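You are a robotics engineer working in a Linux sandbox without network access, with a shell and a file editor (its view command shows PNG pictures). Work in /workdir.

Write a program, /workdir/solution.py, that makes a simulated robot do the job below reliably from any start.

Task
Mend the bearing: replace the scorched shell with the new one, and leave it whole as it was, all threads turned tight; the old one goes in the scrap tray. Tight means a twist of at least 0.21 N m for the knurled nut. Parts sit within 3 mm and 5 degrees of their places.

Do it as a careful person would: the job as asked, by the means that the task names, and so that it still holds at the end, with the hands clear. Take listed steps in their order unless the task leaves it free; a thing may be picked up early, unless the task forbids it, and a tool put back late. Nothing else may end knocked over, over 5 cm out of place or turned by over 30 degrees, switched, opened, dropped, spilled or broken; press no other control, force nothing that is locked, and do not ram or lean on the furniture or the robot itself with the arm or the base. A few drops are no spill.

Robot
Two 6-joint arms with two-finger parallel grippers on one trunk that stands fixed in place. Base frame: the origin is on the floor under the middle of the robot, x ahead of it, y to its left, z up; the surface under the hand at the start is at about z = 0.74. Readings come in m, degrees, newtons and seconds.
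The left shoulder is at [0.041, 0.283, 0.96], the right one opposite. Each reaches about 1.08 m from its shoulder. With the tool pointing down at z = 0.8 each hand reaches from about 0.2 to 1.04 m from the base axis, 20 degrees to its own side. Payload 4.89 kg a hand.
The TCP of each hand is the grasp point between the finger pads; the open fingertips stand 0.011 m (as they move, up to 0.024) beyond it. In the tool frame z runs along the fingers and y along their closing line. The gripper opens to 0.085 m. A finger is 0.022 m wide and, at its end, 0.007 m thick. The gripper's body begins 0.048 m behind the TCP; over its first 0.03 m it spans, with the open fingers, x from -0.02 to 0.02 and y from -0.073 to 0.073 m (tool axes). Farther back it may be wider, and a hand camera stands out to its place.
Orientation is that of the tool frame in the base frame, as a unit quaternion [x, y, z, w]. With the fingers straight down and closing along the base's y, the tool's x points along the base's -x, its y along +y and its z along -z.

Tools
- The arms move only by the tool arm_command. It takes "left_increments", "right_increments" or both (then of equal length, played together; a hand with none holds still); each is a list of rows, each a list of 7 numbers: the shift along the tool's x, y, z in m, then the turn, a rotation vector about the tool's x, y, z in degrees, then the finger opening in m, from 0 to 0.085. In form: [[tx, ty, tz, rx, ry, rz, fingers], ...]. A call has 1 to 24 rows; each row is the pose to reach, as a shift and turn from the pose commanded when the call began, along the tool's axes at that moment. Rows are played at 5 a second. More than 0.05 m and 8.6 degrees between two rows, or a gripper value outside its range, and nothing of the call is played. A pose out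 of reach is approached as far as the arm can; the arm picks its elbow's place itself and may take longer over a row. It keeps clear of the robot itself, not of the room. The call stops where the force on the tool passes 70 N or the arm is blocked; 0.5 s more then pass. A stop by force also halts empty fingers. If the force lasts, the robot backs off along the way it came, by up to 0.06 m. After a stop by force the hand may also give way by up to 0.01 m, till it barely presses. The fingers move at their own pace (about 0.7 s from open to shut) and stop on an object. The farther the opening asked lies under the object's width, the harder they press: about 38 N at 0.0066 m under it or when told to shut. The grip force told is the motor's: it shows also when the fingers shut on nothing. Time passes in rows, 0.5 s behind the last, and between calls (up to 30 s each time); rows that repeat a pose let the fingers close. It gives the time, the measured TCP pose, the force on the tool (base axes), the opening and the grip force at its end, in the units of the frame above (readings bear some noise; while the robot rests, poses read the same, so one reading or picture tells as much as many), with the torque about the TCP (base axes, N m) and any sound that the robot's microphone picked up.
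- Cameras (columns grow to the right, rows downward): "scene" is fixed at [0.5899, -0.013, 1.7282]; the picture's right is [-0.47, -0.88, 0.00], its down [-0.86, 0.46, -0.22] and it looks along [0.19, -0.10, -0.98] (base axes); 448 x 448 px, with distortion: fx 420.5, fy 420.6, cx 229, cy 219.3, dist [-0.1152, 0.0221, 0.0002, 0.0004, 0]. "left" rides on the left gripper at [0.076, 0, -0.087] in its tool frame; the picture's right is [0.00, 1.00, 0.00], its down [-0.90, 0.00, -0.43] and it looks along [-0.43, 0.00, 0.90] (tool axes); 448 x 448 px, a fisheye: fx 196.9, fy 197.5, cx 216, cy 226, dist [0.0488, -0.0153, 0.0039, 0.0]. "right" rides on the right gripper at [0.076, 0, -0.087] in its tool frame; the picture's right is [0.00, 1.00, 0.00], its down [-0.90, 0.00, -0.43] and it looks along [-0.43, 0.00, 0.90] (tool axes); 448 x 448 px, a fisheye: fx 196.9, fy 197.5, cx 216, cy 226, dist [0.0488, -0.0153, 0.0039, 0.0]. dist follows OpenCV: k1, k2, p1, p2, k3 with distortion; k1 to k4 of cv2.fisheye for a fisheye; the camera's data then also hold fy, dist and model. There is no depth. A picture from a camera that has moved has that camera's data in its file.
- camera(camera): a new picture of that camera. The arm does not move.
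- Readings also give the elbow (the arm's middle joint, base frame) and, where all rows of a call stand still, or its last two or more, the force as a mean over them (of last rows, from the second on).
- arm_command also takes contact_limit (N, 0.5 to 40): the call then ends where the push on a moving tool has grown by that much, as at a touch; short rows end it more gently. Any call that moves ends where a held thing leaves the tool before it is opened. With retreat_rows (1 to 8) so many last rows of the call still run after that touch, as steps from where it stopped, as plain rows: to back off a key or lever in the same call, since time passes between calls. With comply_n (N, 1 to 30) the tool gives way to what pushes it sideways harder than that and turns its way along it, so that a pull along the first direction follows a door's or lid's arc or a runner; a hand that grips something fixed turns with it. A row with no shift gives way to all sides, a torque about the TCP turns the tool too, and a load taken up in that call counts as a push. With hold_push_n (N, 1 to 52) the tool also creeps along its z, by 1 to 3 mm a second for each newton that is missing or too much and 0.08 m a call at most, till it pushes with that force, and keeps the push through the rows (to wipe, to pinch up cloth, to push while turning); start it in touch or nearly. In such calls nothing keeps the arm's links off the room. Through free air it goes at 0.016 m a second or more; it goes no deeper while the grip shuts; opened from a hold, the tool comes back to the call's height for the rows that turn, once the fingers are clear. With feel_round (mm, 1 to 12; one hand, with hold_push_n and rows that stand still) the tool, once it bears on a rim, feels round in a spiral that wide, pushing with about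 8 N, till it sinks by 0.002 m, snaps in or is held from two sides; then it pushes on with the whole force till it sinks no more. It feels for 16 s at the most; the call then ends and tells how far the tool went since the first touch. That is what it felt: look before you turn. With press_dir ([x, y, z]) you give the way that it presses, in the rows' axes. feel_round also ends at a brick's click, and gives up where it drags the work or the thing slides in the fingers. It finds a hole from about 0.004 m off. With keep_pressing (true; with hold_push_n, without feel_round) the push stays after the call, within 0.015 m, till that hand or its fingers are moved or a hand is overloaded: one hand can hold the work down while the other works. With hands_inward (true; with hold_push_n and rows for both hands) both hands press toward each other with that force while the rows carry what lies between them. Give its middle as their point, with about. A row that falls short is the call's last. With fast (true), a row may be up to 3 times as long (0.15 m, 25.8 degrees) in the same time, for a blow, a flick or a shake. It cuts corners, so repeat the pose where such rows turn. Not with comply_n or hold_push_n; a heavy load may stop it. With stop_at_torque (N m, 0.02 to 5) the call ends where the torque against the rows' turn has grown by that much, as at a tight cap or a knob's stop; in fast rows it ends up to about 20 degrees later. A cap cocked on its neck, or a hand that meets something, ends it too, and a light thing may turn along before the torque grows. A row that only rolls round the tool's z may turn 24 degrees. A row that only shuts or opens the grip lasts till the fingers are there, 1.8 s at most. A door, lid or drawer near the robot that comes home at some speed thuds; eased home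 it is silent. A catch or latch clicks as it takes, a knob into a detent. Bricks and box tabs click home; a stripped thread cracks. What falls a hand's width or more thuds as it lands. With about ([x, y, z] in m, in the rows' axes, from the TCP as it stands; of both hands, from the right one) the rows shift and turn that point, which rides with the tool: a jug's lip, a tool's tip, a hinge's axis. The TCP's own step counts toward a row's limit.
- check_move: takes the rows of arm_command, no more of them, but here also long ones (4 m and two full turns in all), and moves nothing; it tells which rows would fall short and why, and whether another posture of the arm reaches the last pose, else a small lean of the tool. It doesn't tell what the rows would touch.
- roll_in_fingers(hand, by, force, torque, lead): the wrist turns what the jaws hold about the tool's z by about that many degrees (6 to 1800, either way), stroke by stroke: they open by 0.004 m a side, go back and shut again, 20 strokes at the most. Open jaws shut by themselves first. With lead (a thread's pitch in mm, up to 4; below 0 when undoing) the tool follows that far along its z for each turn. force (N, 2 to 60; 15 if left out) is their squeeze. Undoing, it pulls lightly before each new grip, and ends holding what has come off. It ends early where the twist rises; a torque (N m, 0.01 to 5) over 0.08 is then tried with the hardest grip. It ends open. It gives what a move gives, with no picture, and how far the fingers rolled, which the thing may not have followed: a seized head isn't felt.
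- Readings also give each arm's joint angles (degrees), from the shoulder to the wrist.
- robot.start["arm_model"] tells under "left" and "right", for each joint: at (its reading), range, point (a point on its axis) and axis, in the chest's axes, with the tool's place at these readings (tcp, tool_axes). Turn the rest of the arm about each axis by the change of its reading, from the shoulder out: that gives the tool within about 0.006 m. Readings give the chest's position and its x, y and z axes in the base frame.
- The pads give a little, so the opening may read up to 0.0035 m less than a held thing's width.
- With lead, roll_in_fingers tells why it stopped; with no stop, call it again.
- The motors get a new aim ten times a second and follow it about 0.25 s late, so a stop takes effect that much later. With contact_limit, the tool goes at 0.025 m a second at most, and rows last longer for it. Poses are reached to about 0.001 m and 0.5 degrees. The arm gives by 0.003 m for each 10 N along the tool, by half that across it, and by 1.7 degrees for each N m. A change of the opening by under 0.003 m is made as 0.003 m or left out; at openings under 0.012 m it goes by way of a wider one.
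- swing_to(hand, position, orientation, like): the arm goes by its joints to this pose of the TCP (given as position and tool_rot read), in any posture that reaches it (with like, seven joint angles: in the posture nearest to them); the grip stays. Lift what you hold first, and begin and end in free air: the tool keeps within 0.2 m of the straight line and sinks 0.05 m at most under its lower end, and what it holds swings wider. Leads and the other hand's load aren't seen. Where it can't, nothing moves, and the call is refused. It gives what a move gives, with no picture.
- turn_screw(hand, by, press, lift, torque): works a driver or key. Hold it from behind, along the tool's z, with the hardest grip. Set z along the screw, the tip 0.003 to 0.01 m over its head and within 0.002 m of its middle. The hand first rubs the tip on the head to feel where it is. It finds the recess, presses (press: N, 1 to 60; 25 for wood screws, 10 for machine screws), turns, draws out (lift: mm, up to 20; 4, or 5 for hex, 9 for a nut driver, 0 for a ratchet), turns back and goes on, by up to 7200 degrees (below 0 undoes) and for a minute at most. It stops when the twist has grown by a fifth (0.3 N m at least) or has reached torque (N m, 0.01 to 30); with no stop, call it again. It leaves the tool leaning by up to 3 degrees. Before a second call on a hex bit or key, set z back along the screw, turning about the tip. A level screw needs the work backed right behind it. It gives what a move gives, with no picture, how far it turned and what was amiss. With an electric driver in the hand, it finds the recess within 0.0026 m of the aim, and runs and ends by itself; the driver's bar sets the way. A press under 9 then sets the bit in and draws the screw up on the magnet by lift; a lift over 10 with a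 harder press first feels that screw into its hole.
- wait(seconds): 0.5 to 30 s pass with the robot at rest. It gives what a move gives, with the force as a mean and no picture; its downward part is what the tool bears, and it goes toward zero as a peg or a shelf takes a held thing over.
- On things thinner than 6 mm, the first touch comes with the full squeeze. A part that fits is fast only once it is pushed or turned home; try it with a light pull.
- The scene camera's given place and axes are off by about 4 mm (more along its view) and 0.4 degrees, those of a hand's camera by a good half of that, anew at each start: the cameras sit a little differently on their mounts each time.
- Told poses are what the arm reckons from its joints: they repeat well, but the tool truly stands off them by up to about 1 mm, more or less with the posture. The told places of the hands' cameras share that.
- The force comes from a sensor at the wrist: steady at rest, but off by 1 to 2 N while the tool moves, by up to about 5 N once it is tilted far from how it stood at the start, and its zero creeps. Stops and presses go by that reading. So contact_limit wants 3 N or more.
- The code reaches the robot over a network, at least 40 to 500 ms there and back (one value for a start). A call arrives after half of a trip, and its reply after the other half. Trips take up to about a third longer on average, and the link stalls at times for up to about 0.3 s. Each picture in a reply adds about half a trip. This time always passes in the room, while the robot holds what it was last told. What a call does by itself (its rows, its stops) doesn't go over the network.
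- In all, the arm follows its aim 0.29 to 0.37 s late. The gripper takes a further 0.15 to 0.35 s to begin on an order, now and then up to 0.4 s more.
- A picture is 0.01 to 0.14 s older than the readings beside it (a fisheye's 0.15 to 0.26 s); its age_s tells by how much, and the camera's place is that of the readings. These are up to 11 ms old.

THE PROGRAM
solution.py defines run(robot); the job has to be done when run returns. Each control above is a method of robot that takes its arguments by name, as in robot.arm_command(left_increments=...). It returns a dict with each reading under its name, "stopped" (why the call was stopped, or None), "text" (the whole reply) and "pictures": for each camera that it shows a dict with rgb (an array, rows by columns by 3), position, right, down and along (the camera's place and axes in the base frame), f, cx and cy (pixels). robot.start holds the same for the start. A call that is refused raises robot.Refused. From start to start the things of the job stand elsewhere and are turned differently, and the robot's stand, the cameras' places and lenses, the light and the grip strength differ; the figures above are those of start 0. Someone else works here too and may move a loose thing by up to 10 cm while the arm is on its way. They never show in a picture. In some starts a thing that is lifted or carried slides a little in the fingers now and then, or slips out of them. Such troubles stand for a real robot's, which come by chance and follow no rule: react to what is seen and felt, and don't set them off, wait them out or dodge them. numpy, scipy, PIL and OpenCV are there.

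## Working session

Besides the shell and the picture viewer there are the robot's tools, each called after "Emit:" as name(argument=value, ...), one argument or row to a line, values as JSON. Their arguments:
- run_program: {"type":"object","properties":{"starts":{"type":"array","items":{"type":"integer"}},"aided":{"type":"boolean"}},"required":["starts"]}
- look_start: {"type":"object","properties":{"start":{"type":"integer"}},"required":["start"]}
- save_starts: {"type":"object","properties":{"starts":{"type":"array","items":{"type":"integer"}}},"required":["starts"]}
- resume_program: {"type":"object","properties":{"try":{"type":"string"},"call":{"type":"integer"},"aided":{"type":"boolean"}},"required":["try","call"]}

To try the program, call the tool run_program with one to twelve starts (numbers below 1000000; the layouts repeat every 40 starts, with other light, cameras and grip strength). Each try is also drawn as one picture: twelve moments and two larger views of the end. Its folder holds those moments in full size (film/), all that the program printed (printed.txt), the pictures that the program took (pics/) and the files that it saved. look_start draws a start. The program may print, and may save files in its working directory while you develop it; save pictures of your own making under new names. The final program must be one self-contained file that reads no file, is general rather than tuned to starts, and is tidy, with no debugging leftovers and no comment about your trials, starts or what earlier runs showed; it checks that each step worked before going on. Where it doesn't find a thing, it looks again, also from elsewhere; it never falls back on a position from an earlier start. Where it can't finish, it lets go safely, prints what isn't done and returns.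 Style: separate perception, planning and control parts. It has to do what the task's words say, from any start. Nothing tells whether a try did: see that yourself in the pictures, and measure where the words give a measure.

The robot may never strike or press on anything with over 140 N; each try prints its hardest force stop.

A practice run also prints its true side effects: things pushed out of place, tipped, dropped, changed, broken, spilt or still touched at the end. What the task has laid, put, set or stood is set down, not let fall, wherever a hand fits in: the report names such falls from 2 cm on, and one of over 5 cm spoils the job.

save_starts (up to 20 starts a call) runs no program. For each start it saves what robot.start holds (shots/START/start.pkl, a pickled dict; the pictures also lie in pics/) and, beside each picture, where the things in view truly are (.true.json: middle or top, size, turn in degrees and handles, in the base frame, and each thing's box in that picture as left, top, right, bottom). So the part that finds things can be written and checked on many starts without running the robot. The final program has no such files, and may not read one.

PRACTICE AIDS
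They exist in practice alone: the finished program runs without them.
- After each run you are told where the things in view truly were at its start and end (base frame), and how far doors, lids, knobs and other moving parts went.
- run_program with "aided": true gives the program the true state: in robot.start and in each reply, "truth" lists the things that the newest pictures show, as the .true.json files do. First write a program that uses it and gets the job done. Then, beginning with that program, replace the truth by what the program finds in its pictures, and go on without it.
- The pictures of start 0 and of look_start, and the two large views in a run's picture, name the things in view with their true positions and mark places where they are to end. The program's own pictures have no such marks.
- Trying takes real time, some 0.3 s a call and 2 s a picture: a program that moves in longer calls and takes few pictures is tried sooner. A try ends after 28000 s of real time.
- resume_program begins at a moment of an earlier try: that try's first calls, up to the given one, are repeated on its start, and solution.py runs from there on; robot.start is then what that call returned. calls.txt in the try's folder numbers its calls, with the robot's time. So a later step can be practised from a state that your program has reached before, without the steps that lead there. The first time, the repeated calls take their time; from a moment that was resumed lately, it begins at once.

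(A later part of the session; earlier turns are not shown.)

```bash
cd /workdir; cat src/40_plan.py
```

```text
# ======================================================================================================
# Planning: what is known of the workplace, what an arm reaches, and how to take, carry and lay things
# ======================================================================================================

STANDOFF = 45 * MM
Goal = namedtuple('Goal', 'places cost')
Goal.__doc__ = 'Poses for a part that are as good as one another, and their cost.'
Transfer = namedtuple('Transfer', 'grasp place')


class Part:
    """A thing of the job: its seat in the bearing's frame, its pose (None while it is held or unknown),
    whether a hand has been at it, whether the hand that had it last set it down, and where it was pushed from."""

    def __init__(self, name, kind, seat=None):
        self.name, self.kind, self.seat = name, kind, seat
        self.place, self.touched, self.set_down, self.shoves = None, False, False, []

    @property
    def middle(self):
        return carry(self.place, self.kind.shape.middle)


class Workplace:
    """All that is known of the table and the things on it."""

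    def __init__(self):
        self.table, self.map = NOMINAL_TABLE, TableMap()
        self.bearing = Part('bearing', BEARING)
        self.tray, self.board = Part('scrap tray', TRAY), Part('parts board', BOARD)
        self.old_shell = Part('scorched shell', OLD_SHELL, np.eye(4))
        self.new_shell = Part('new shell', NEW_SHELL, np.eye(4))
        self.cap = Part('cap', CAP, np.eye(4))
        self.nuts = [Part(name, NUT, shift(side * STUD_OFFSET, 0, CAP_TOP))
                     for name, side in (('first nut', -1), ('second nut', 1))]
        self.parts = [self.bearing, self.tray, self.board, self.old_shell, self.new_shell, self.cap, *self.nuts]

    def set_bearing(self, place):
        """From here on the bearing is known as a housing with parts on their seats."""
        self.bearing.kind, self.bearing.place = HOUSING, place
        self.table = place[2, 3] - SHAFT_HEIGHT
        for part in (self.old_shell, self.cap, *self.nuts):
            part.place = self.seat(part)

    def seat(self, part):
        return self.bearing.place @ part.seat

    def height_on_seat(self, part):
        """How far a part stands above its seat, or None if it is not in line with that."""
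        offset = inverse(self.seat(part)) @ part.place
        return offset[2, 3] if np.hypot(*offset[:2, 3]) < 4 * MM and lean(offset) < 10 else None

    def lies_in_tray(self, part):
        middle = carry(inverse(self.tray.place), part.middle)
        return np.all(np.abs(middle - TRAY.shape.middle) < np.ptp(TRAY.shape.hull, axis=0) / 2)

    def bodies(self, without=None):
        return [Body(part.kind.shape, part.place) for part in self.parts
                if part.place is not None and part is not without]

    def obstacles(self, without=None):
        """Points all over the known things."""
        return np.vstack([np.zeros((0, 3))] + [carry(body.place, body.shape.samples) for body in self.bodies(without)])

    def clutter_tops(self):
        heights = self.map.clutter.ravel()
        return np.c_[self.map.centres, self.table + heights][heights > 0]

    def depth_in_clutter(self, points, thick=False):
        """How deep the worst of each group of points lies in the room that unknown things may take.
        Thick points stand for an arm's links, and need room to their sides too."""
        heights = self.map.at(self.map.clutter_nearby if thick else self.map.clutter, points)
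        return np.maximum((self.table + heights - points[..., 2]) * (heights > 0), 0).max(-1)


class Chain:
    """The joints of one arm, to tell which tool poses it reaches and in what posture."""

    LEAST_BEND, END_MARGIN = 14, 8
    LINK_ROOM = 0.09

    def __init__(self, start, hand):
        model = start['arm_model'][hand]
        chest = pose(start['chest position'], np.transpose(start['chest axes']))
        real = np.linalg.norm(model['axis'], axis=1) > 0.5
        self.axes = unit(np.array(model['axis'])[real]) @ chest[:3, :3].T
        self.points = carry(chest, np.array(model['point'])[real])
        self.home = np.array(model['at'])[real]
        self.limits = np.array(model['range'])[real] + (self.END_MARGIN, -self.END_MARGIN)
        self.limits[2, 0] = self.LEAST_BEND
        self.tool = chest @ pose(model['tcp'], Rotation.from_matrix(np.transpose(model['tool_axes'])).as_matrix())
        self.roll_sign = np.sign(self.axes[-1] @ self.tool[:3, 2])

    def forward(self, angles):
        """For rows of joint angles: the tool's pose, and each joint's axis and place."""
        frames, axes, points = np.tile(np.eye(4), (len(angles), 1, 1)), [], []
        for axis, point, change in zip(self.axes, self.points, np.radians(angles - self.home).T):
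            axes.append(frames[:, :3, :3] @ axis)
            points.append(frames[:, :3, :3] @ point + frames[:, :3, 3])
            step = np.tile(np.eye(4), (len(angles), 1, 1))
            step[:, :3, :3] = Rotation.from_rotvec(np.outer(change, axis)).as_matrix()
            step[:, :3, 3] = point - step[:, :3, :3] @ point
            frames = frames @ step
        return frames @ self.tool, np.stack(axes, 1), np.stack(points, 1)

    def postures(self, tools):
        """For each tool pose: whether it is reached, the wrist's roll, and points under the forearm and wrist."""
        angles = np.tile(self.home, (len(tools), 1))
        angles[:, -1] += self.roll_sign * roll_between(self.tool, tools)
        for _ in range(18):
            reached, axes, points = self.forward(angles)
            misses = np.c_[tools[:, :3, 3] - reached[:, :3, 3],
                           Rotation.from_matrix(tools[:, :3, :3] @ reached[:, :3, :3].swapaxes(1, 2)).as_rotvec()]
            slopes = np.concatenate([np.cross(axes, reached[:, None, :3, 3] - points), axes], axis=2)
            damped = slopes @ slopes.swapaxes(1, 2) + 1e-4 * np.eye(6)
            steps = np.linalg.solve(damped, slopes @ misses[..., None])[..., 0]
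            angles += np.degrees(steps / np.maximum(1, np.abs(steps).max(1, keepdims=True) / 0.4))
            angles[:, :-1] = np.clip(angles[:, :-1], *self.limits[:-1].T)
        rolls = self.roll_sign * wrap(angles[:, -1])
        good = (np.abs(misses).max(1) < 1 * MM) & (np.abs(rolls) < self.limits[-1, 1])
        links = np.linspace(points[:, 2:5], points[:, 3:6], 5, axis=1).reshape(len(tools), -1, 3)
        return good, rolls, links - (0, 0, self.LINK_ROOM)


class Planner:
    """Chooses grasps, places, viewpoints and routes by their costs."""

    MOST_TILT, SIDE_ROOM, HEADROOM, LOWEST_CARRY, PUSH = 55, 20 * MM, 10 * MM, 50 * MM, 55 * MM

    def __init__(self, work):
        self.work = work

    def efforts(self, arm, tools):
        """The cost for an arm of each tool pose; endless where it does not get there."""
        good, rolls, links = arm.chain.postures(tools)
        good &= links[..., 2].min(1) > self.work.table
        costs = np.abs(rolls - arm.roll) / 400 + self.work.depth_in_clutter(links, thick=True) / 0.02
        return np.where(good, costs, np.inf)

    def crowding(self, tool, gripper, obstacles):
        """The cost of having little room round the gripper; endless where it would touch something."""
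        room = gripper.clearance(tool, obstacles[np.linalg.norm(obstacles - tool[:3, 3], axis=1) < 0.15])
        if room < 0.5 * MM:
            return np.inf
        return 3 * max(0.0, 1 - room / (12 * MM)) + self.work.depth_in_clutter(carry(tool, gripper.corners)) / 0.03

    def tilt_costs(self, tools, grasps):
        """The cost of each tool pose's tilt; endless where it is too flat, or its gripper would touch the table."""
        tilts = np.degrees(np.arccos(np.clip(-tools[:, 2, 2], -1, 1)))
        steep = np.nonzero(tilts < self.MOST_TILT)[0]
        lowest = np.array([(grasps[k].gripper.corners @ tools[k, 2, :3]).min() + tools[k, 2, 3] for k in steep])
        costs = np.full(len(tools), np.inf)
        costs[steep] = np.where(lowest > self.work.table + 1.3 * MM, tilts[steep] / 25, np.inf)
        return costs

    def suited(self, grasps, goals):
        """The grasps in which the table lets a part stand as one of the goals has it."""
        ways_up = {tuple(np.round(place[2], 3)): place for goal in goals for place in goal.places}
        tools = np.array([grasp.tool for grasp in grasps])
        costs = [self.tilt_costs(place @ tools, grasps) for place in ways_up.values()]
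        return [grasp for grasp, *own in zip(grasps, *costs) if min(own, default=np.inf) < np.inf]

    def ranked(self, arm, tools, grasps, costs, obstacles):
        """Yields the cost and index of each tool pose that the arm can take with its grasp, the cheap ones first."""
        costs = costs + self.tilt_costs(tools, grasps)
        usable = np.argsort(costs)[:np.isfinite(costs).sum()]
        for batch in (usable[k:k + 100] for k in range(0, len(usable), 100)):
            totals = costs[batch] + self.efforts(arm, lifted(tools[batch], STANDOFF))
            entries = [(total + self.crowding(tools[k], grasps[k].gripper, obstacles), k)
                       for total, k in zip(totals, batch) if total < np.inf]
            yield from sorted(entry for entry in entries if entry[0] < np.inf)

    def takes(self, arm, part, place, grasps):
        """Yields the cost and grasp for each way to take a part that lies at this place."""
        tools = place @ np.reshape([grasp.tool for grasp in grasps], (-1, 4, 4))
        costs = np.array([grasp.cost for grasp in grasps])
        for cost, k in self.ranked(arm, tools, grasps, costs, self.work.obstacles(part)):
            yield cost, grasps[k]

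    def put(self, arm, part, grasp, goals):
        """The cost and place of the best goal for a part held in this grasp; the place is None if there is none."""
        places = np.reshape([place for goal in goals for place in goal.places], (-1, 4, 4))
        costs = np.array([goal.cost for goal in goals for _ in goal.places])
        best = next(self.ranked(arm, places @ grasp.tool, [grasp] * len(costs), costs, self.work.obstacles(part)), None)
        return (np.inf, None) if best is None else (best[0], places[best[1]])

    def transfer(self, arm, part, grasps, goals):
        """The best way to take a part and bring it to one of the goals, or None."""
        takes = islice(self.takes(arm, part, part.place, self.suited(grasps, goals)), 120)
        ways = ((cost, grasp, *self.put(arm, part, grasp, goals)) for cost, grasp in takes)
        ways = [(take + put, Transfer(grasp, place))
                for take, grasp, put, place in islice((way for way in ways if way[3] is not None), 6)]
        return min(ways, key=lambda way: way[0])[1] if ways else None

    def pushes_clear(self, part):
        """Yields the level pushes that would bring a part away from other things, each with its cost."""
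        work, points = self.work, carry(part.place, part.kind.shape.outline)
        others = np.vstack([work.obstacles(part), work.clutter_tops()])
        others = KDTree(others[others[:, 2] > points[:, 2].min() + 3 * MM])
        for x, y in circle(self.PUSH, sides=12):
            push = np.array([x, y, 0])
            closeness = [np.maximum(1 - others.query(points + share * push)[0] / (40 * MM), 0).mean()
                         for share in (0, 0.3, 0.6, 1)]
            if closeness[-1] < closeness[0] and work.map.at(work.map.inland, points + push).min() > 30 * MM:
                yield push, 8 * sum(closeness)

    def shoves(self, part):
        """Yields the first tool pose, the push and the cost for each way to push a part clear with shut fingers."""
        points = carry(part.place, part.kind.shape.outline)
        tilts = [np.eye(4)] + [turn((x, y, 0), 25) for x, y in circle(1.0, sides=4)]
        for (push, cost), aside in product(self.pushes_clear(part), np.arange(-45, 46, 15) * MM):
            lane = pose(part.middle) @ turn('z', np.degrees(np.arctan2(push[1], push[0]))) @ shift(y=aside)
            met = carry(inverse(lane), points)
            met = met[np.abs(met[:, 1]) < 3 * MM]
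            for height, tilt, roll in product((7 * MM, 16 * MM) if len(met) else (), tilts, range(0, 360, 90)):
                tips = lane @ shift(met[:, 0].min() - 20 * MM, 0, met[:, 2].min() + height)
                tool = tips @ tilt @ turn('z', roll) @ DOWN @ shift(z=-tip_reach(0))
                yield tool, push, cost + abs(aside) / (15 * MM) + height / (5 * MM)

    def best_shove(self, arm, part):
        """The tool poses at the start and end of the best push of a part that has not been tried yet, or None."""
        ways = [way for way in self.shoves(part) if all(distance(way[0], tried) > 20 * MM for tried in part.shoves)]
        tools, costs = np.reshape([way[0] for way in ways], (-1, 4, 4)), np.array([way[2] for way in ways])
        shut, obstacles = Grasp(None, 0.0, 0.0, Gripper(0.0), 0.0), self.work.obstacles(part)
        for _, k in self.ranked(arm, tools, [shut] * len(ways), costs, self.work.obstacles()):
            path = [pose(share * ways[k][1]) @ tools[k] for share in (0, 0.3, 0.6, 1)]
            if all(shut.gripper.clearance(tool, obstacles) > 4 * MM for tool in path):
                return path[0], path[-1]
        return None

    def reaches_over(self, arm, points, height):
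        """For each point, the least cost of holding the tool straight down at a height over it."""
        tools = np.array([shift(*point[:2], height) @ turn('z', angle) @ DOWN for point in points for angle in (0, 90)])
        return self.efforts(arm, tools).reshape(-1, 2).min(1)

    def fitness_cost(self, arm):
        """How ill an arm suits the work: it has to reach the studs, and should reach the tray and the table round
        and have a camera that sees well."""
        work = self.work
        studs = [work.seat(nut)[:3, 3] for nut in work.nuts]
        tray = [] if work.tray.place is None else [work.tray.middle]
        around = circle(0.12, work.bearing.place[:2, 3], sides=8)
        return (self.reaches_over(arm, studs, work.table + 0.16).sum()
                + np.minimum(self.reaches_over(arm, studs + tray, work.table + 0.07), 20).sum()
                + np.minimum(self.reaches_over(arm, around, work.table + 0.07), 5).mean()
                + exposure_fault(arm.camera.tint))

    def spots(self, part, rest, arms, count=5):
        """Goals on bare table near the bearing, clear of its edge and of other things, that all these arms reach."""
        work, shape = self.work, part.kind.shape
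        room = work.map.room(work.bodies())
        steps = np.arange(-0.36, 0.37, 0.015)
        points = np.array(list(product(steps, steps))) + work.bearing.place[:2, 3]
        points = points[work.map.at(room, points) > 25 * MM]
        if not len(points):
            return []
        ways = np.array([turn('z', angle) @ rest for angle in range(0, 360, 30)])
        feet = points[:, None, None] + np.array([carry(way, shape.hull)[:, :2] for way in ways])
        free, inland = work.map.at(room, feet).min(2), work.map.at(work.map.inland, feet).min(2)
        costs = (np.linalg.norm(points - work.bearing.place[:2, 3], axis=1)[:, None] / 0.08
                 + work.map.at(work.map.clutter_nearby, feet).max(2) / 0.06
                 + np.maximum(40 * MM - free, 0) / (8 * MM) + np.maximum(90 * MM - inland, 0) / (25 * MM))
        costs[(free < 10 * MM) | (inland < 25 * MM)] = np.inf
        for arm in arms:
            costs += self.reaches_over(arm, points, work.table + 0.2)[:, None]
        goals = []
        for _ in range(count):
            k = costs.min(1).argmin()
            goals += [Goal(part.kind.twins(shift(*points[k], work.table) @ way), cost)
                      for way, cost in zip(ways, costs[k]) if cost < np.inf]
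            costs[np.linalg.norm(points - points[k], axis=1) < 40 * MM] = np.inf
        return goals

    def handy(self, arm, part, grasps, goals):
        """The goals from which an arm can take a part on in one of these grasps, with the cost of that added."""
        costs = [next(self.takes(arm, part, goal.places[0], grasps), [np.inf])[0] for goal in goals]
        return [Goal(goal.places, goal.cost + cost) for goal, cost in zip(goals, costs) if cost < np.inf]

    def steps_to_upright(self, part, arm, main):
        """Yields lists of goals for an arm that moves a part, the better ones first: upright, with room for the
        main arm to take it as its seat needs; lying so that the main arm can set it upright next; lying in each
        of the other ways, from the least tilted one on."""
        kind = part.kind
        upright = self.handy(main, part, kind.seating, self.spots(part, kind.rests[0], {arm, main}))
        yield upright
        lying = [self.spots(part, rest, {arm, main}, 3) for rest in kind.rests[1:]]
        yield self.handy(main, part, self.suited(kind.grasps, upright), sum(lying, []))
        yield from lying

    def in_tray(self, part):
        floor = self.work.tray.place @ shift(z=TRAY_FLOOR)
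        return [Goal(part.kind.twins(floor @ turn('z', angle) @ rest), 0.0)
                for rest in part.kind.rests for angle in range(0, 360, 30)]

    def viewpoint(self, arm, point, height, unlike=()):
        """The cost and tool pose of the best view down on a point, from elsewhere than the camera places given."""
        choices = list(product((0.0, 0.04, 0.07, 0.10, 0.14, 0.19), range(0, 360, 30)))
        tools = np.array([shift(*point[:2], self.work.table + height) @ turn('z', angle) @ DOWN @ shift(-ahead)
                          for ahead, angle in choices])
        corners = Gripper(FULL_OPENING).corners @ tools[:, :3, :3].swapaxes(1, 2) + tools[:, None, :3, 3]
        costs = self.efforts(arm, tools) + self.work.depth_in_clutter(corners) / 0.03
        costs += np.array([abs(ahead - 0.04) / 0.03 for ahead, _ in choices]) + exposure_fault(arm.camera.tint)
        for earlier in unlike:
            costs += np.maximum(0.09 - gap((tools @ CAMERA_PLACE)[:, :3], earlier), 0) / 0.02
        best = tools[costs.argmin()]
        return costs.min(), at_height(best, max(best[2, 3], self.clear_height(best, best, arm.solid)))

    def clear_height(self, start, end, solid):
        """The least height of the tool at which the points that ride with it pass over everything on a way."""
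        offsets = np.vstack([solid @ frame[:3, :3].T for frame in (start, end)])
        radii = gap(offsets, 0) + self.SIDE_ROOM
        things = np.vstack([self.work.obstacles(), self.work.clutter_tops() + (0, 0, self.HEADROOM)])
        gaps = distances_to_line(things, start[:3, 3], end[:3, 3])
        near = gaps < radii.max()
        depths = np.where(radii > gaps[near, None], -offsets[:, 2], -np.inf).max(1)
        return np.max(things[near, 2] + depths + self.HEADROOM,
                      initial=self.work.table + self.LOWEST_CARRY - offsets[:, 2].min())

    def route(self, start, end, solid):
        """The poses to pass on a way that goes up, across and down."""
        height = self.clear_height(start, end, solid)
        return [at_height(frame, height) for frame in (start, end) if frame[2, 3] < height - 3 * MM] + [end]
```

```bash
cd /workdir; cat src/60_job.py
```

```text
# ======================================================================================================
# The job: looking for things with the robot's cameras, and the steps of the repair
# ======================================================================================================

class Seeker:
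    """Moves the cameras to where they see a thing, and keeps what is known of the workplace up to date."""

    CLOSE, HIGH = 0.13, 0.24

    def __init__(self, robot, work, planner, hands):
        self.work, self.planner, self.hands = work, planner, hands
        self.scene_camera = Camera(robot, 'scene', Estimate(np.eye(4)))

    def overview(self):
        self.hands.park()
        return self.scene_camera.view()

    def look_at(self, point, height, unlike=()):
        """A picture down on a point from the arm that is best placed for it; None if no arm gets there."""
        choices = [(*self.planner.viewpoint(arm, point, height, unlike), arm) for arm in self.hands.arms]
        cost, tool, arm = min(choices, key=lambda choice: choice[0] + (choice[2] is not self.hands.arms[0]))
        if cost == np.inf:
            return None
        self.hands.travel(arm, tool, None if arm.load else FULL_OPENING)
        return arm.view()

    def map_table(self, view, without=None):
        self.work.map.add(view, self.work.bodies(without), self.work.table)

    def survey(self):
        """Notes roughly where the things stand, as far as the scene camera shows them."""
        work, view = self.work, self.overview()
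        for part in (work.bearing, work.tray, work.board, work.new_shell):
            sightings = rough_sightings(view, part.kind, work.bodies(part), work.table)
            part.place = sightings[0].place if sightings else None
        self.map_table(view)

    def wide_views(self, part):
        """Yields views to search in: over the part's last place, from the scene camera, then all along the table."""
        nearby = [] if part.place is None else [part.middle]
        sweep = [(x, y) for y in (0.0, -0.2, -0.4, 0.2, 0.4) for x in (0.75, 0.5)]
        for point in (*nearby, None, *sweep):
            view = self.overview() if point is None else self.look_at(point, self.HIGH)
            if view is not None:
                self.map_table(view, part)
                yield view

    def leads(self, part):
        """Yields the points where a part may be, the likeliest first."""
        if part.place is not None:
            yield part.middle
        for view in self.wide_views(part):
            for sighting in rough_sightings(view, part.kind, self.work.bodies(part), self.work.table)[:3]:
                yield carry(sighting.place, part.kind.shape.middle)

    def sightings(self, part, views, point, earlier):
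        """The likeliest poses for a part about a point, loose or on its seat, by the newest view alone and by
        that together with the one before it, from which the earlier sightings come."""
        work, kind, known = self.work, part.kind, self.work.bodies(part)
        sightings = [sighting for sighting in find_poses(kind, views[-1], known, work.table, point, 0.15)
                     if work.map.at(work.map.inland, sighting.place[:3, 3]) > 8 * MM]
        if part.seat is not None and gap(point, work.seat(part)[:3, 3]) < 0.06:
            sightings += [judge(kind, lifted(work.seat(part), height), views[-1:], known, work.table, SEAT_FREEDOM)
                          for height in ((0.0, THREAD_START - CAP_TOP) if kind is NUT else (0.0,))]
        if part.set_down:
            sightings.append(judge(kind, part.place, views[-1:], known, work.table, LEVEL_FREEDOM))
        sightings = varied(kind, best_first(sightings), 8)
        if len(views) > 1:
            joint = [judge(kind, place, views[-2:], known, work.table, freedom)
                     for place, _, freedom in sightings + earlier]
            sightings = joint + [sighting._replace(score=0.8 * sighting.score) for sighting in sightings]
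        if part.set_down:
            sightings = [sighting._replace(score=1.1 * sighting.score) if kind.alike(sighting.place, part.place)
                         else sighting for sighting in sightings]
        sightings = [sighting for sighting in sightings if sighting.score > 0.4 * kind.clear_score]
        return varied(kind, best_first(sightings), 8)

    def look_closely(self, part, point):
        """Looks for a part about a point, and again from other sides while its pose is in doubt."""
        kind, views, sightings = part.kind, [], []
        while len(views) < 4:
            view = self.look_at(point, self.CLOSE, [view.eye for view in views])
            if view is None:
                break
            views.append(view)
            sightings = self.sightings(part, views, point, sightings)
            found = [Body(kind.shape, sighting.place) for sighting in sightings[:1]]
            self.work.map.add(view, self.work.bodies(part) + found, self.work.table)
            if not sightings:
                break
            place, score, freedom = sightings[0]
            aimed_at, point = point, carry(place, kind.shape.middle)
            firm = len(views) > 1 or (freedom is not FULL_FREEDOM and lean(place) < 10)
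            if firm and score > kind.clear_score * (1 - 0.07 * (len(views) - 1)) and gap(aimed_at, point) < 0.05:
                break
        if not sightings or sightings[0].score < 0.7 * kind.clear_score:
            return False
        part.place = sightings[0].place if part.place is None else kind.twin_like(sightings[0].place, part.place)
        return True

    def find(self, part):
        """Finds a part closely enough to work on it, searching ever wider."""
        tried = []
        for point in self.leads(part):
            if sum(gap(point, earlier) < 0.03 for earlier in tried) < 2:
                tried.append(point)
                if self.look_closely(part, point):
                    return
        raise Unfinished(f'the {part.name} was not found')

    def measure_bearing(self, arm):
        """Fits the bearing and the mount of this arm's camera together, from four sides and a touch on a nut."""
        work, hands = self.work, self.hands
        over = lifted(work.bearing.place, 0.095) @ DOWN
        tools = over @ np.array([turn('z', angle) for angle in range(0, 360, 15)])
        rolls = arm.chain.postures(tools)[1]
        views = []
        for roll in np.sign(arm.roll + 1e-6) * np.array([135, 45, -45, -135]):
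            hands.travel(arm, tools[np.abs(rolls - roll).argmin()], FULL_OPENING)
            views.append(arm.view())
        body = Body(BEARING.shape, Estimate(work.bearing.place, 5, (0.2, 0.2, 5)))
        arm.camera.mount.restart()
        fit_edges(views, [body], WIDE_REACHES)
        nut_top = pose(carry(body.place @ work.nuts[0].seat, (0, 0, NUT_HEIGHT + tip_reach(0))), arm.aim[:3, :3])
        arm.move(lifted(nut_top, 20 * MM), 0.0)
        if not arm.feel_to(lifted(nut_top, -8 * MM), 4.0, 1.5 * MM):
            raise Mishap('the fingers did not feel the bearing where it seemed to be')
        arm.settle()
        felt = lifted(body.place, arm.tool[2, 3] - nut_top[2, 3])
        body = Body(BEARING.shape, Estimate(felt, (3, 3, 0), (0.2, 0.2, 3)))
        hands.withdraw(arm)
        if fit_edges(views, [body], WIDE_REACHES[2:]) < 0.9 * BEARING.clear_score or lean(body.place) > 0.7:
            raise Mishap('the pictures of the bearing do not agree')
        arm.camera.mount = Estimate(arm.camera.mount.value)
        work.set_bearing(body.place)
        for view in views:
            self.map_table(view)

    def measure_load(self, arm):
        """Fits how the load sits in the fingers, together with the housing below; gives the housing's pose."""
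        part, grasp = arm.load
        view = arm.view(of_load=True)
        scenery = self.work.bodies(self.work.bearing)
        housing = Body(HOUSING.shape, Estimate(self.work.bearing.place, 0.5, (0, 0, 0.3)))
        place, score, _ = fit_held(part.kind, arm.tool, arm.load_place, view, [housing, *scenery])
        if score < 0.6 * part.kind.clear_score:
            raise Mishap(f'the {part.name} does not show in the fingers as it should')
        arm.load = Load(part, grasp._replace(tool=inverse(place) @ arm.tool))
        fit_edges([view], [housing], (3, 2, 1.5), [Body(part.kind.shape, place), *scenery])
        return housing.place


class Job:
    """The steps of the repair. Each can be begun again after a mishap."""

    TRIES = 10
    NUDGES = [(0, 0), (0, 0)] + circle(0.9, sides=4) + [(0, 0)] + circle(1.6, start=30, end=390, sides=6)

    def __init__(self, robot):
        self.work = Workplace()
        self.planner = Planner(self.work)
        self.hands = Hands(robot, self.planner)
        self.seeker = Seeker(robot, self.work, self.planner, self.hands)

    @property
    def main(self):
        return self.hands.arms[0]

    def steps(self):
        work = self.work
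        return [('find and measure the bearing', self.get_bearings, ()),
                *((f'unscrew the {nut.name}', self.set_aside, (nut,)) for nut in work.nuts),
                ('take the cap off', self.set_aside, (work.cap,)),
                ('put the scorched shell in the scrap tray', self.scrap, (work.old_shell,)),
                ('seat the new shell', self.mount, (work.new_shell,)),
                ('put the cap on', self.mount, (work.cap,)),
                *((f'screw the {nut.name} on tight', self.screw_on, (nut,)) for nut in work.nuts),
                (f'check that the {work.nuts[0].name} is still tight', self.retighten, (work.nuts[0],)),
                ('check that the scorched shell is still in the tray', self.scrap, (work.old_shell,))]

    def persist(self, step, *arguments):
        """Does a step, and begins it again after each mishap."""
        for _ in range(self.TRIES):
            try:
                self.empty_hands()
                return step(*arguments)
            except Mishap as mishap:
                print(f'Trying again: {mishap}.')
        raise Unfinished('it failed too often')

    def empty_hands(self):
        for arm in self.hands.arms:
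            if arm.load:
                self.seeker.map_table(arm.view())
                self.lay_aside(arm, arm.load.part.kind.rests)
            elif arm.squeezes():
                self.hands.release(arm, arm.width + 8 * MM)

    def lay_aside(self, arm, rests):
        """Lays the load on bare table; where none is known, it looks round for some."""
        part, grasp = arm.load
        views = self.seeker.wide_views(part)
        while True:
            for rest in rests:
                place = self.planner.put(arm, part, grasp, self.planner.spots(part, rest, {arm, self.main}))[1]
                if place is not None:
                    return self.hands.lay(arm, place)
            if next(views, None) is None:
                raise Unfinished(f'there is no room to lay the {part.name} down')

    def get_bearings(self):
        """Finds the things, and chooses the main arm: the one that best reaches the bearing and the tray."""
        work, planner = self.work, self.planner
        self.seeker.survey()
        if work.bearing.place is None:
            self.seeker.find(work.bearing)
        self.hands.arms.sort(key=planner.fitness_cost)
        self.seeker.find(work.bearing)
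        self.hands.arms.sort(key=lambda arm: planner.fitness_cost(arm) == np.inf)
        self.seeker.measure_bearing(self.main)
        for part in (work.tray, work.new_shell):
            if part.place is None:
                self.seeker.find(part)

    def reach_round_nut(self, nut):
        """Brings the main hand's fingers round a nut that is on its stud; gives their grasp."""
        nut.place = lifted(self.work.seat(nut), self.work.height_on_seat(nut))
        for _, grasp in self.planner.takes(self.main, nut, nut.place, NUT.seating):
            self.hands.reach_round(self.main, nut, grasp)
            return grasp
        raise Unfinished(f'the {nut.name} is out of reach')

    def take_off(self, part):
        """Takes a part straight off the bearing if it sits there squarely; tells whether it did."""
        height = self.work.height_on_seat(part)
        if height is None:
            return False
        if part.kind is NUT:
            grasp = self.reach_round_nut(part)
            Threads(self.main).undo(height)
            self.hands.shut_on(self.main, part, grasp)
            self.hands.lift(self.main, part, grasp)
            return True
        for _, grasp in self.planner.takes(self.main, part, part.place, part.kind.seating):
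            self.hands.take(self.main, part, grasp)
            return True
        return False

    def locate(self, part):
        """Finds a part, unless it sits untouched where the bearing's measure puts it."""
        if part.touched:
            self.seeker.find(part)

    def set_aside(self, part):
        self.locate(part)
        if self.take_off(part):
            self.lay_aside(self.main, part.kind.rests[:1])
        elif part.kind.shape.lowest(part.place) > self.work.table + 3 * MM:
            self.lay_anew(part)

    def lay_anew(self, part):
        """Moves a loose part to a free spot in the main arm's reach, and as near to upright as can be done.
        A part that no hand gets round is pushed clear for the next try."""
        arms = self.hands.arms
        for choices in zip(*(self.planner.steps_to_upright(part, arm, self.main) for arm in arms)):
            for arm, goals in zip(arms, choices):
                transfer = self.planner.transfer(arm, part, part.kind.grasps, goals)
                if transfer:
                    self.hands.take(arm, part, transfer.grasp)
                    return self.hands.lay(arm, transfer.place)
        for arm in arms:
            way = self.planner.best_shove(arm, part)
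            if way:
                self.hands.shove(arm, part, *way)
                break
        raise Mishap(f'there was no way to take the {part.name} where it lay')

    def scrap(self, part):
        """Sets a part down in the scrap tray, and makes sure that it shows there."""
        work = self.work
        for _ in range(self.TRIES):
            self.locate(part)
            if not self.take_off(part):
                self.seeker.find(work.tray)
                in_tray = work.lies_in_tray(part)
                if in_tray and part.set_down:
                    return
                if not self.take_for_tray(part):
                    if in_tray:
                        return
                    self.lay_anew(part)
                    continue
            arm = next(arm for arm in self.hands.arms if arm.load)
            self.seeker.find(work.tray)
            place = self.planner.put(arm, part, arm.load.grasp, self.planner.in_tray(part))[1]
            if place is None:
                self.lay_aside(arm, part.kind.rests)
            else:
                self.hands.lay(arm, place)
        raise Mishap(f'the {part.name} does not show in the tray')

    def take_for_tray(self, part):
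        """Takes a loose part in a grasp in which it can be set down in the tray; tells whether there was one."""
        for arm in self.hands.arms:
            transfer = self.planner.transfer(arm, part, part.kind.grasps, self.planner.in_tray(part))
            if transfer:
                self.hands.take(arm, part, transfer.grasp)
                return True
        return False

    def fetch(self, part, seats):
        """Takes a part with the main hand in a grasp that suits one of its seats; gives that seat."""
        goals = [Goal(self.work.bearing.place @ np.array(seats), 0.0)]
        for _ in range(self.TRIES):
            self.seeker.find(part)
            if self.take_off(part):
                return min(seats, key=lambda seat: angle_between(self.work.bearing.place @ seat, self.main.load_place))
            transfer = self.planner.transfer(self.main, part, part.kind.seating, goals)
            if transfer:
                self.hands.take(self.main, part, transfer.grasp)
                return inverse(self.work.bearing.place) @ transfer.place
            self.lay_anew(part)
        raise Mishap(f'the {part.name} could not be laid ready')

    def insert(self, seat, entry, force, is_home):
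        """Lowers the load onto a seat, from the height at which it could first touch. Where it meets something
        on the way, its place in the fingers is measured anew, and then it is tried a little to each side."""
        arm, part = self.main, self.main.load.part
        above = lifted(self.work.bearing.place @ seat, entry + 10 * MM)
        self.hands.travel(arm, lifted(above, 4 * MM) @ arm.load.grasp.tool)
        for nudge in self.NUDGES:
            if nudge == (0, 0):
                arm.move(at_height(arm.aim, (above @ arm.load.grasp.tool)[2, 3]))
                place = self.seeker.measure_load(arm) @ seat
            tool = shift(*np.multiply(nudge, MM)) @ place @ arm.load.grasp.tool
            if lean(tool @ DOWN) > 25 or self.planner.efforts(arm, lifted(tool, entry)[None])[0] == np.inf:
                raise Mishap(f'the {part.name} has turned in the fingers')
            arm.move(at_height(tool, max(arm.aim[2, 3], tool[2, 3])))
            arm.feel_to(lifted(tool, -4 * MM), force, 2 * MM)
            if is_home(arm.tool[2, 3] - tool[2, 3]):
                return
            arm.move(lifted(arm.aim, 5 * MM))
        arm.move(lifted(tool, entry + 14 * MM))
        raise Mishap(f'the {part.name} did not go onto its seat')

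    def mount(self, part):
        """Puts the shell on the shaft, or the cap over the studs the way round that it was."""
        arm, work = self.main, self.work
        seats = [part.seat] if part.kind is CAP else part.kind.twins(part.seat)
        entry, force = (STUD_TOP, 9.0) if part.kind is CAP else (18 * MM, 6.0)
        self.insert(self.fetch(part, seats), entry, force, lambda height: height < 2.5 * MM)
        part.place = work.seat(part)
        self.hands.release(arm, arm.load.grasp.opening)
        self.seeker.find(part)
        height = work.height_on_seat(part)
        if height is None or height > 5 * MM:
            raise Mishap(f'the {part.name} does not show on its seat')
        part.place = work.seat(part)

    def screw_on(self, nut):
        arm, threads = self.main, Threads(self.main)
        thread_start = lifted(nut.seat, THREAD_START - CAP_TOP)
        seat = self.fetch(nut, nut.kind.twins(thread_start))
        arm.grip(Threads.LIGHT)
        self.insert(seat, STUD_TOP - THREAD_START, 5.0, lambda height: height < 2.2 * MM and threads.holds())
        nut.place, arm.load = self.work.bearing.place @ seat, None
        arm.grip(Threads.OPEN)
        arm.move(min((nut.place @ grasp.tool for grasp in NUT.seating), key=lambda tool: angle_between(tool, arm.aim)))
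        turns = threads.run_down()
        self.hands.withdraw(arm)
        if turns < 5.2:
            raise Mishap('the nut jammed on its way')
        nut.place = self.work.seat(nut)

    def retighten(self, nut):
        self.reach_round_nut(nut)
        twist = Threads(self.main).tighten()
        self.hands.withdraw(self.main)
        if twist < Threads.LEAST_TWIST:
            raise Mishap(f'the {nut.name} is not tight')

    def wind_up(self):
        """Lays down what is still held, and takes the hands clear."""
        for count in range(self.TRIES):
            try:
                for arm in self.hands.arms:
                    if arm.load and count >= 2:
                        self.hands.let_go(arm)
                self.empty_hands()
                return self.hands.park()
            except (Mishap, Unfinished) as trouble:
                print(f'While clearing away: {trouble}.')


def run(robot):
    job = Job(robot)
    to_do = job.steps()
    try:
        while to_do:
            name, step, arguments = to_do[0]
            job.persist(step, *arguments)
            print(f'Done: {name}.')
            to_do.pop(0)
    except Unfinished as reason:
        print(f'Giving up: {reason}. Not done: {"; ".join(step[0] for step in to_do)}.')
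    job.wind_up()
```

```bash
cd /workdir; cat src/50_control.py
```

```text
# ======================================================================================================
# Control: cameras, arm moves, and the skills of the hands
# ======================================================================================================

class Mishap(Exception):
    """A step did not go as planned; it can be tried again."""


class Unfinished(Exception):
    """The job cannot be finished."""


Load = namedtuple('Load', 'part grasp')


class Camera:
    def __init__(self, robot, name, mount):
        self.robot, self.name, self.mount = robot, name, mount
        self.tint = table_tint(robot.start['pictures'][name]['rgb'])

    def view(self, blockers=()):
        return View(self.robot.camera(camera=self.name)['pictures'][self.name], self.tint, self.mount, blockers)


class Arm:
    """One arm, its gripper and its camera. Rows count from the commanded pose, so that is kept as the aim."""

    ROW_TURN, ROW_ROLL, CALL_ROWS, MOST_CALLS = 8.0, 23.9, 21, 8

    def __init__(self, robot, hand, readings):
        self.robot, self.hand, self.readings = robot, hand, readings
        self.chain = Chain(robot.start, hand)
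        self.camera = Camera(robot, hand, Estimate(np.eye(4), 2.5, 0.3))
        self.aim, self.opening = self.tool, min(self.width, FULL_OPENING)
        self.load, self.parked = None, False

    def reading(self, name):
        return self.readings[f'{self.hand}_{name}']

    @property
    def tool(self):
        return pose(self.reading('position'), Rotation.from_quat(self.reading('tool_rot')).as_matrix())

    @property
    def width(self):
        return self.reading('width')

    @property
    def roll(self):
        """The wrist's angle, counted about the tool's z."""
        return self.chain.roll_sign * self.reading('joint angles')[-1]

    @property
    def twist(self):
        """The torque against a roll about the tool's z."""
        return -np.dot(self.reading('moment'), self.tool[:3, 2])

    @property
    def load_place(self):
        return self.tool @ inverse(self.load.grasp.tool)

    @property
    def solid(self):
        """Points, in the tool's frame, that outline the gripper and what it holds."""
        if not self.load:
            return Gripper(0.0, FULL_OPENING).corners
        hull = carry(inverse(self.load.grasp.tool), self.load.part.kind.shape.hull)
        return np.vstack([self.load.grasp.gripper.corners, hull])

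    def _note(self, reply):
        """Takes the readings of a reply in, and makes sure that the load is still held."""
        self.readings.update(reply)
        if self.load and (self.width < max(self.load.grasp.width - 4 * MM, self.opening + 1.5 * MM)
                          or 'left the tool' in (reply['stopped'] or '')):
            part, part.place = self.load.part, self.load_place
            self.load, self.aim = None, self.tool
            raise Mishap(f'the {part.name} slipped out of the fingers')

    def _play(self, steps, end, **limits):
        """Plays steps (a shift, then a rotation vector in degrees). Tells whether one of the limits ended them."""
        start, rows = self.aim, [[*map(float, step), float(self.opening)] for step in steps]
        try:
            reply = self.robot.arm_command(**{f'{self.hand}_increments': rows}, **limits)
        except self.robot.Refused as refusal:
            raise Mishap(f'a move was refused ({refusal})') from refusal
        self._note(reply)
        stopped, line = reply['stopped'] or '', unit(end[:3, 3] - start[:3, 3])
        if "row's line" in stopped:
            self.aim = pose(start[:3, 3] + line * (line @ (self.tool[:3, 3] - start[:3, 3])), start[:3, :3])
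        elif stopped or any('out of reach' in name for name in reply):
            self.aim = self.tool
        else:
            self.aim = end
        if stopped and 'asked' not in stopped:
            raise Mishap(f'the {self.hand} arm was stopped')
        return bool(stopped)

    def _path(self, target, stride):
        """The poses, a row apart, on the straight way to a target; the tool rolls the way that the wrist allows."""
        start, way = self.aim, target[:3, 3] - self.aim[:3, 3]
        roll = roll_between(start, target)
        if abs(roll) > 5 or np.linalg.norm(way) > 0.1:
            wanted = self.chain.postures(target[None])[1][0] - self.roll
            roll = wanted + wrap(roll - wanted)
        swing = motion_of(inverse(start) @ target @ turn('z', -roll)) * (0, 0, 0, 1, 1, 1)
        angle = np.hypot(roll, np.degrees(np.linalg.norm(swing)))
        count = 1 + int(max(np.linalg.norm(way) / stride, angle / self.ROW_TURN))
        return [pose(share * way) @ start @ small_motion(share * swing) @ turn('z', share * roll)
                for share in np.arange(1, count + 1) / count]

    def move(self, target, opening=None, stride=0.04, **limits):
        """Goes straight to a pose, in as many calls as it takes. Tells whether a limit ended the move."""
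        self.opening = self.opening if opening is None else opening
        length = distance(self.aim, target)
        for _ in range(self.MOST_CALLS):
            path = self._path(target, stride)
            leg, *later = np.array_split(path, 1 + (len(path) - 1) // self.CALL_ROWS)
            steps = np.array([motion_of(inverse(self.aim) @ frame) for frame in leg])
            if self._play(np.c_[steps[:, :3], np.degrees(steps[:, 3:])], leg[-1], **limits):
                return True
            if not later:
                break
        else:
            raise Mishap(f'the {self.hand} arm did not get where it should')
        if not limits and length > 0.01:
            drift = motion_of(inverse(self.aim) @ self.tool)
            self.aim = self.aim @ small_motion(drift * (1.0 if np.linalg.norm(drift[:3]) > 4 * MM else 0.3))
        return False

    def feel_to(self, target, force, stride=3 * MM):
        """Moves slowly towards a pose till the hand meets this force; tells whether it did."""
        return self.move(target, stride=stride, contact_limit=force)

    def roll_by(self, degrees, lead=0.0, row=ROW_ROLL, **limits):
        """Rolls round the tool's z, advancing by a lead for each turn. Tells whether a limit ended the roll."""
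        count, advance = int(np.ceil(abs(degrees) / row + 1e-6)), lead * degrees / 360
        steps = np.outer(np.arange(1, count + 1) / count, (0, 0, advance, 0, 0, degrees))
        return self._play(steps, self.aim @ shift(z=advance) @ turn('z', degrees), **limits)

    def grip(self, opening):
        self.opening = float(np.clip(opening, 0.0, FULL_OPENING))
        self._play([np.zeros(6)], self.aim)

    def settle(self):
        self._note({'stopped': None, **self.robot.wait(seconds=0.5)})

    def squeezes(self):
        """Whether the fingers, once at rest, press on something."""
        if self.width > self.opening + 2 * MM:
            self.settle()
        return self.width > self.opening + 2 * MM

    def view(self, of_load=False):
        """A picture from the hand's camera, once the arm is at rest."""
        self.settle()
        blockers = [Body(Gripper(self.width), self.tool)]
        if self.load and not of_load:
            blockers.append(Body(self.load.part.kind.shape, self.load_place))
        return self.camera.view(blockers)


class Hands:
    """Carries things about with either arm, while the other waits out of the way."""

    PARKING = {'left': (0.55, 0.38, 1.10), 'right': (0.55, -0.38, 1.10)}
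    SQUEEZE, TOUCH = 8 * MM, 5.0

    def __init__(self, robot, planner):
        readings = dict(robot.start)
        self.arms = [Arm(robot, hand, readings) for hand in self.PARKING]
        self.planner = planner

    def _follow(self, arm, target, opening):
        *route, end = self.planner.route(arm.aim, target, arm.solid)
        stride = 20 * MM if arm.load else 40 * MM
        for waypoint in route:
            arm.move(waypoint, stride=stride)
        arm.move(end, opening, stride)

    def park(self, arms=None):
        for arm in self.arms if arms is None else arms:
            if not arm.parked:
                target = pose(self.PARKING[arm.hand]) @ DOWN
                if arm.aim[2, 3] > self.planner.work.table + 0.2:
                    arm.move(at_height(arm.aim, max(arm.aim[2, 3], target[2, 3])))
                self._follow(arm, target, None)
                arm.parked = True

    def travel(self, arm, target, opening=None):
        self.park([other for other in self.arms if other is not arm])
        arm.parked = False
        self._follow(arm, target, opening)

    def reach_round(self, arm, part, grasp):
        """Brings the open fingers to either side of a part."""
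        tool = part.place @ grasp.tool
        self.travel(arm, tool @ shift(z=-STANDOFF), grasp.opening)
        part.touched = True
        arm.feel_to(tool, self.TOUCH, 5 * MM)
        if distance(arm.tool, tool) > 4 * MM:
            self.withdraw(arm)
            raise Mishap(f'the fingers did not get round the {part.name}')

    def shut_on(self, arm, part, grasp):
        arm.grip(grasp.width - self.SQUEEZE)
        if abs(arm.width - grasp.width) > 3.5 * MM:
            self.release(arm, grasp.opening)
            raise Mishap(f'the fingers did not shut on the {part.name}')

    def lift(self, arm, part, grasp):
        """Raises a part that the fingers have shut on, no higher than it has to go to be clear."""
        arm.load, part.place, part.set_down = Load(part, grasp), None, False
        height = max(self.planner.clear_height(arm.aim, arm.aim, arm.solid), arm.aim[2, 3] + 5 * MM)
        arm.move(at_height(arm.aim, height), stride=10 * MM)

    def take(self, arm, part, grasp):
        self.reach_round(arm, part, grasp)
        self.shut_on(arm, part, grasp)
        self.lift(arm, part, grasp)

    def withdraw(self, arm):
        arm.move(arm.aim @ shift(z=-STANDOFF), stride=15 * MM)

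    def release(self, arm, opening):
        arm.load = None
        arm.grip(opening)
        self.withdraw(arm)

    def lay(self, arm, place):
        """Lowers the load till it rests on something at this place, and lets it go. A load that touches early
        may hang askew in the fingers, and is pressed level."""
        part, grasp = arm.load
        tool = place @ grasp.tool
        self.travel(arm, lifted(tool, STANDOFF))
        touched = arm.feel_to(lifted(tool, -15 * MM), self.TOUCH)
        if touched and arm.tool[2, 3] > tool[2, 3] + 6 * MM:
            touched = arm.feel_to(lifted(tool, -15 * MM), 2.5 * self.TOUCH, 2 * MM)
        if not touched or arm.tool[2, 3] > tool[2, 3] + 15 * MM:
            arm.move(lifted(tool, STANDOFF))
            raise Mishap(f'the {part.name} did not come to rest where it should')
        part.place, part.set_down = place, True
        self.release(arm, grasp.opening)

    def shove(self, arm, part, start, end):
        """Pushes a part along gently, with the fingers shut."""
        self.travel(arm, start @ shift(z=-STANDOFF), 0.0)
        part.touched, part.set_down = True, False
        part.shoves.append(start)
        if not arm.feel_to(start, self.TOUCH, 5 * MM):
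            arm.feel_to(end, 3 * self.TOUCH, 2 * MM)
            part.place = pose(arm.aim[:3, 3] - start[:3, 3]) @ part.place
            arm.move(pose(4 * MM * unit(start[:3, 3] - end[:3, 3])) @ arm.aim)
        self.withdraw(arm)

    def let_go(self, arm):
        """Lowers the load where it is till it rests on something, and leaves it there."""
        height = carry(arm.aim, arm.solid)[:, 2].min() - self.planner.work.table
        arm.feel_to(lifted(arm.aim, -height - 10 * MM), self.TOUCH)
        self.release(arm, arm.load.grasp.opening)


class Threads:
    """Turns the knurled nuts on their studs, a stroke of the wrist at a time."""

    STROKE_END, OPEN, LIGHT, HARD = 165, 36 * MM, 24 * MM, 0.0
    RESISTANCE, AIM_TWIST, LEAST_TWIST = 0.1, 0.35, 0.27

    def __init__(self, arm):
        self.arm = arm

    def wind_back(self, direction):
        self.arm.grip(self.OPEN)
        self.arm.roll_by(-direction * self.STROKE_END - self.arm.roll)

    def stroke(self, direction, **limits):
        """Turns the nut with a light grip as far as the wrist goes; gives the angle and whether a limit ended it."""
        self.arm.grip(self.LIGHT)
        if self.arm.width < self.LIGHT + 1.5 * MM:
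            raise Mishap('the fingers missed the nut')
        before = self.arm.roll
        stopped = self.arm.roll_by(direction * self.STROKE_END - before, THREAD_PITCH, **limits)
        return abs(self.arm.roll - before), stopped

    def holds(self):
        """Whether the nut in the fingers withstands a light pull; if not, it has been lifted a little."""
        start = self.arm.aim
        held = self.arm.feel_to(lifted(start, 7 * MM), 4.0, 1.5 * MM)
        if held:
            self.arm.move(start)
        return held

    def undo(self, height):
        """Unscrews the nut between the fingers, which stands this high on its seat, and ends holding it."""
        to_go = (THREAD_START - CAP_TOP - height) / THREAD_PITCH * 360
        for count in range(12):
            self.wind_back(-1)
            if count == 0 or to_go < -360:
                self.arm.grip(self.HARD)
                self.arm.roll_by(-20, row=3)
            to_go -= self.stroke(-1)[0]
            if to_go < 0 and not self.holds():
                return
        raise Mishap('the nut did not come off')

    def tighten(self):
        """Turns the nut on in small steps with the hardest grip; gives the greatest twist that it took."""
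        self.arm.grip(self.OPEN)
        idle = self.arm.twist
        if self.arm.roll > self.STROKE_END - 90:
            self.arm.roll_by(-120)
        self.arm.settle()
        idle = (idle + self.arm.twist) / 2
        self.arm.grip(self.HARD)
        twists = [0.0]
        while twists[-1] < self.AIM_TWIST and len(twists) <= (36 if max(twists) > 0.12 else 18):
            self.arm.roll_by(2.5, row=1.25)
            twists.append(self.arm.twist - idle)
        self.arm.grip(self.OPEN)
        return max(twists)

    def run_down(self):
        """Screws the nut between the fingers on till it is tight; gives the number of turns that this took."""
        turned = 0.0
        for _ in range(18):
            self.wind_back(1)
            angle, resisted = self.stroke(1, stop_at_torque=self.RESISTANCE)
            turned += angle
            if (resisted or turned > 7 * 360) and self.tighten() > self.LEAST_TWIST:
                return turned / 360
        raise Mishap('the nut did not get tight')
```

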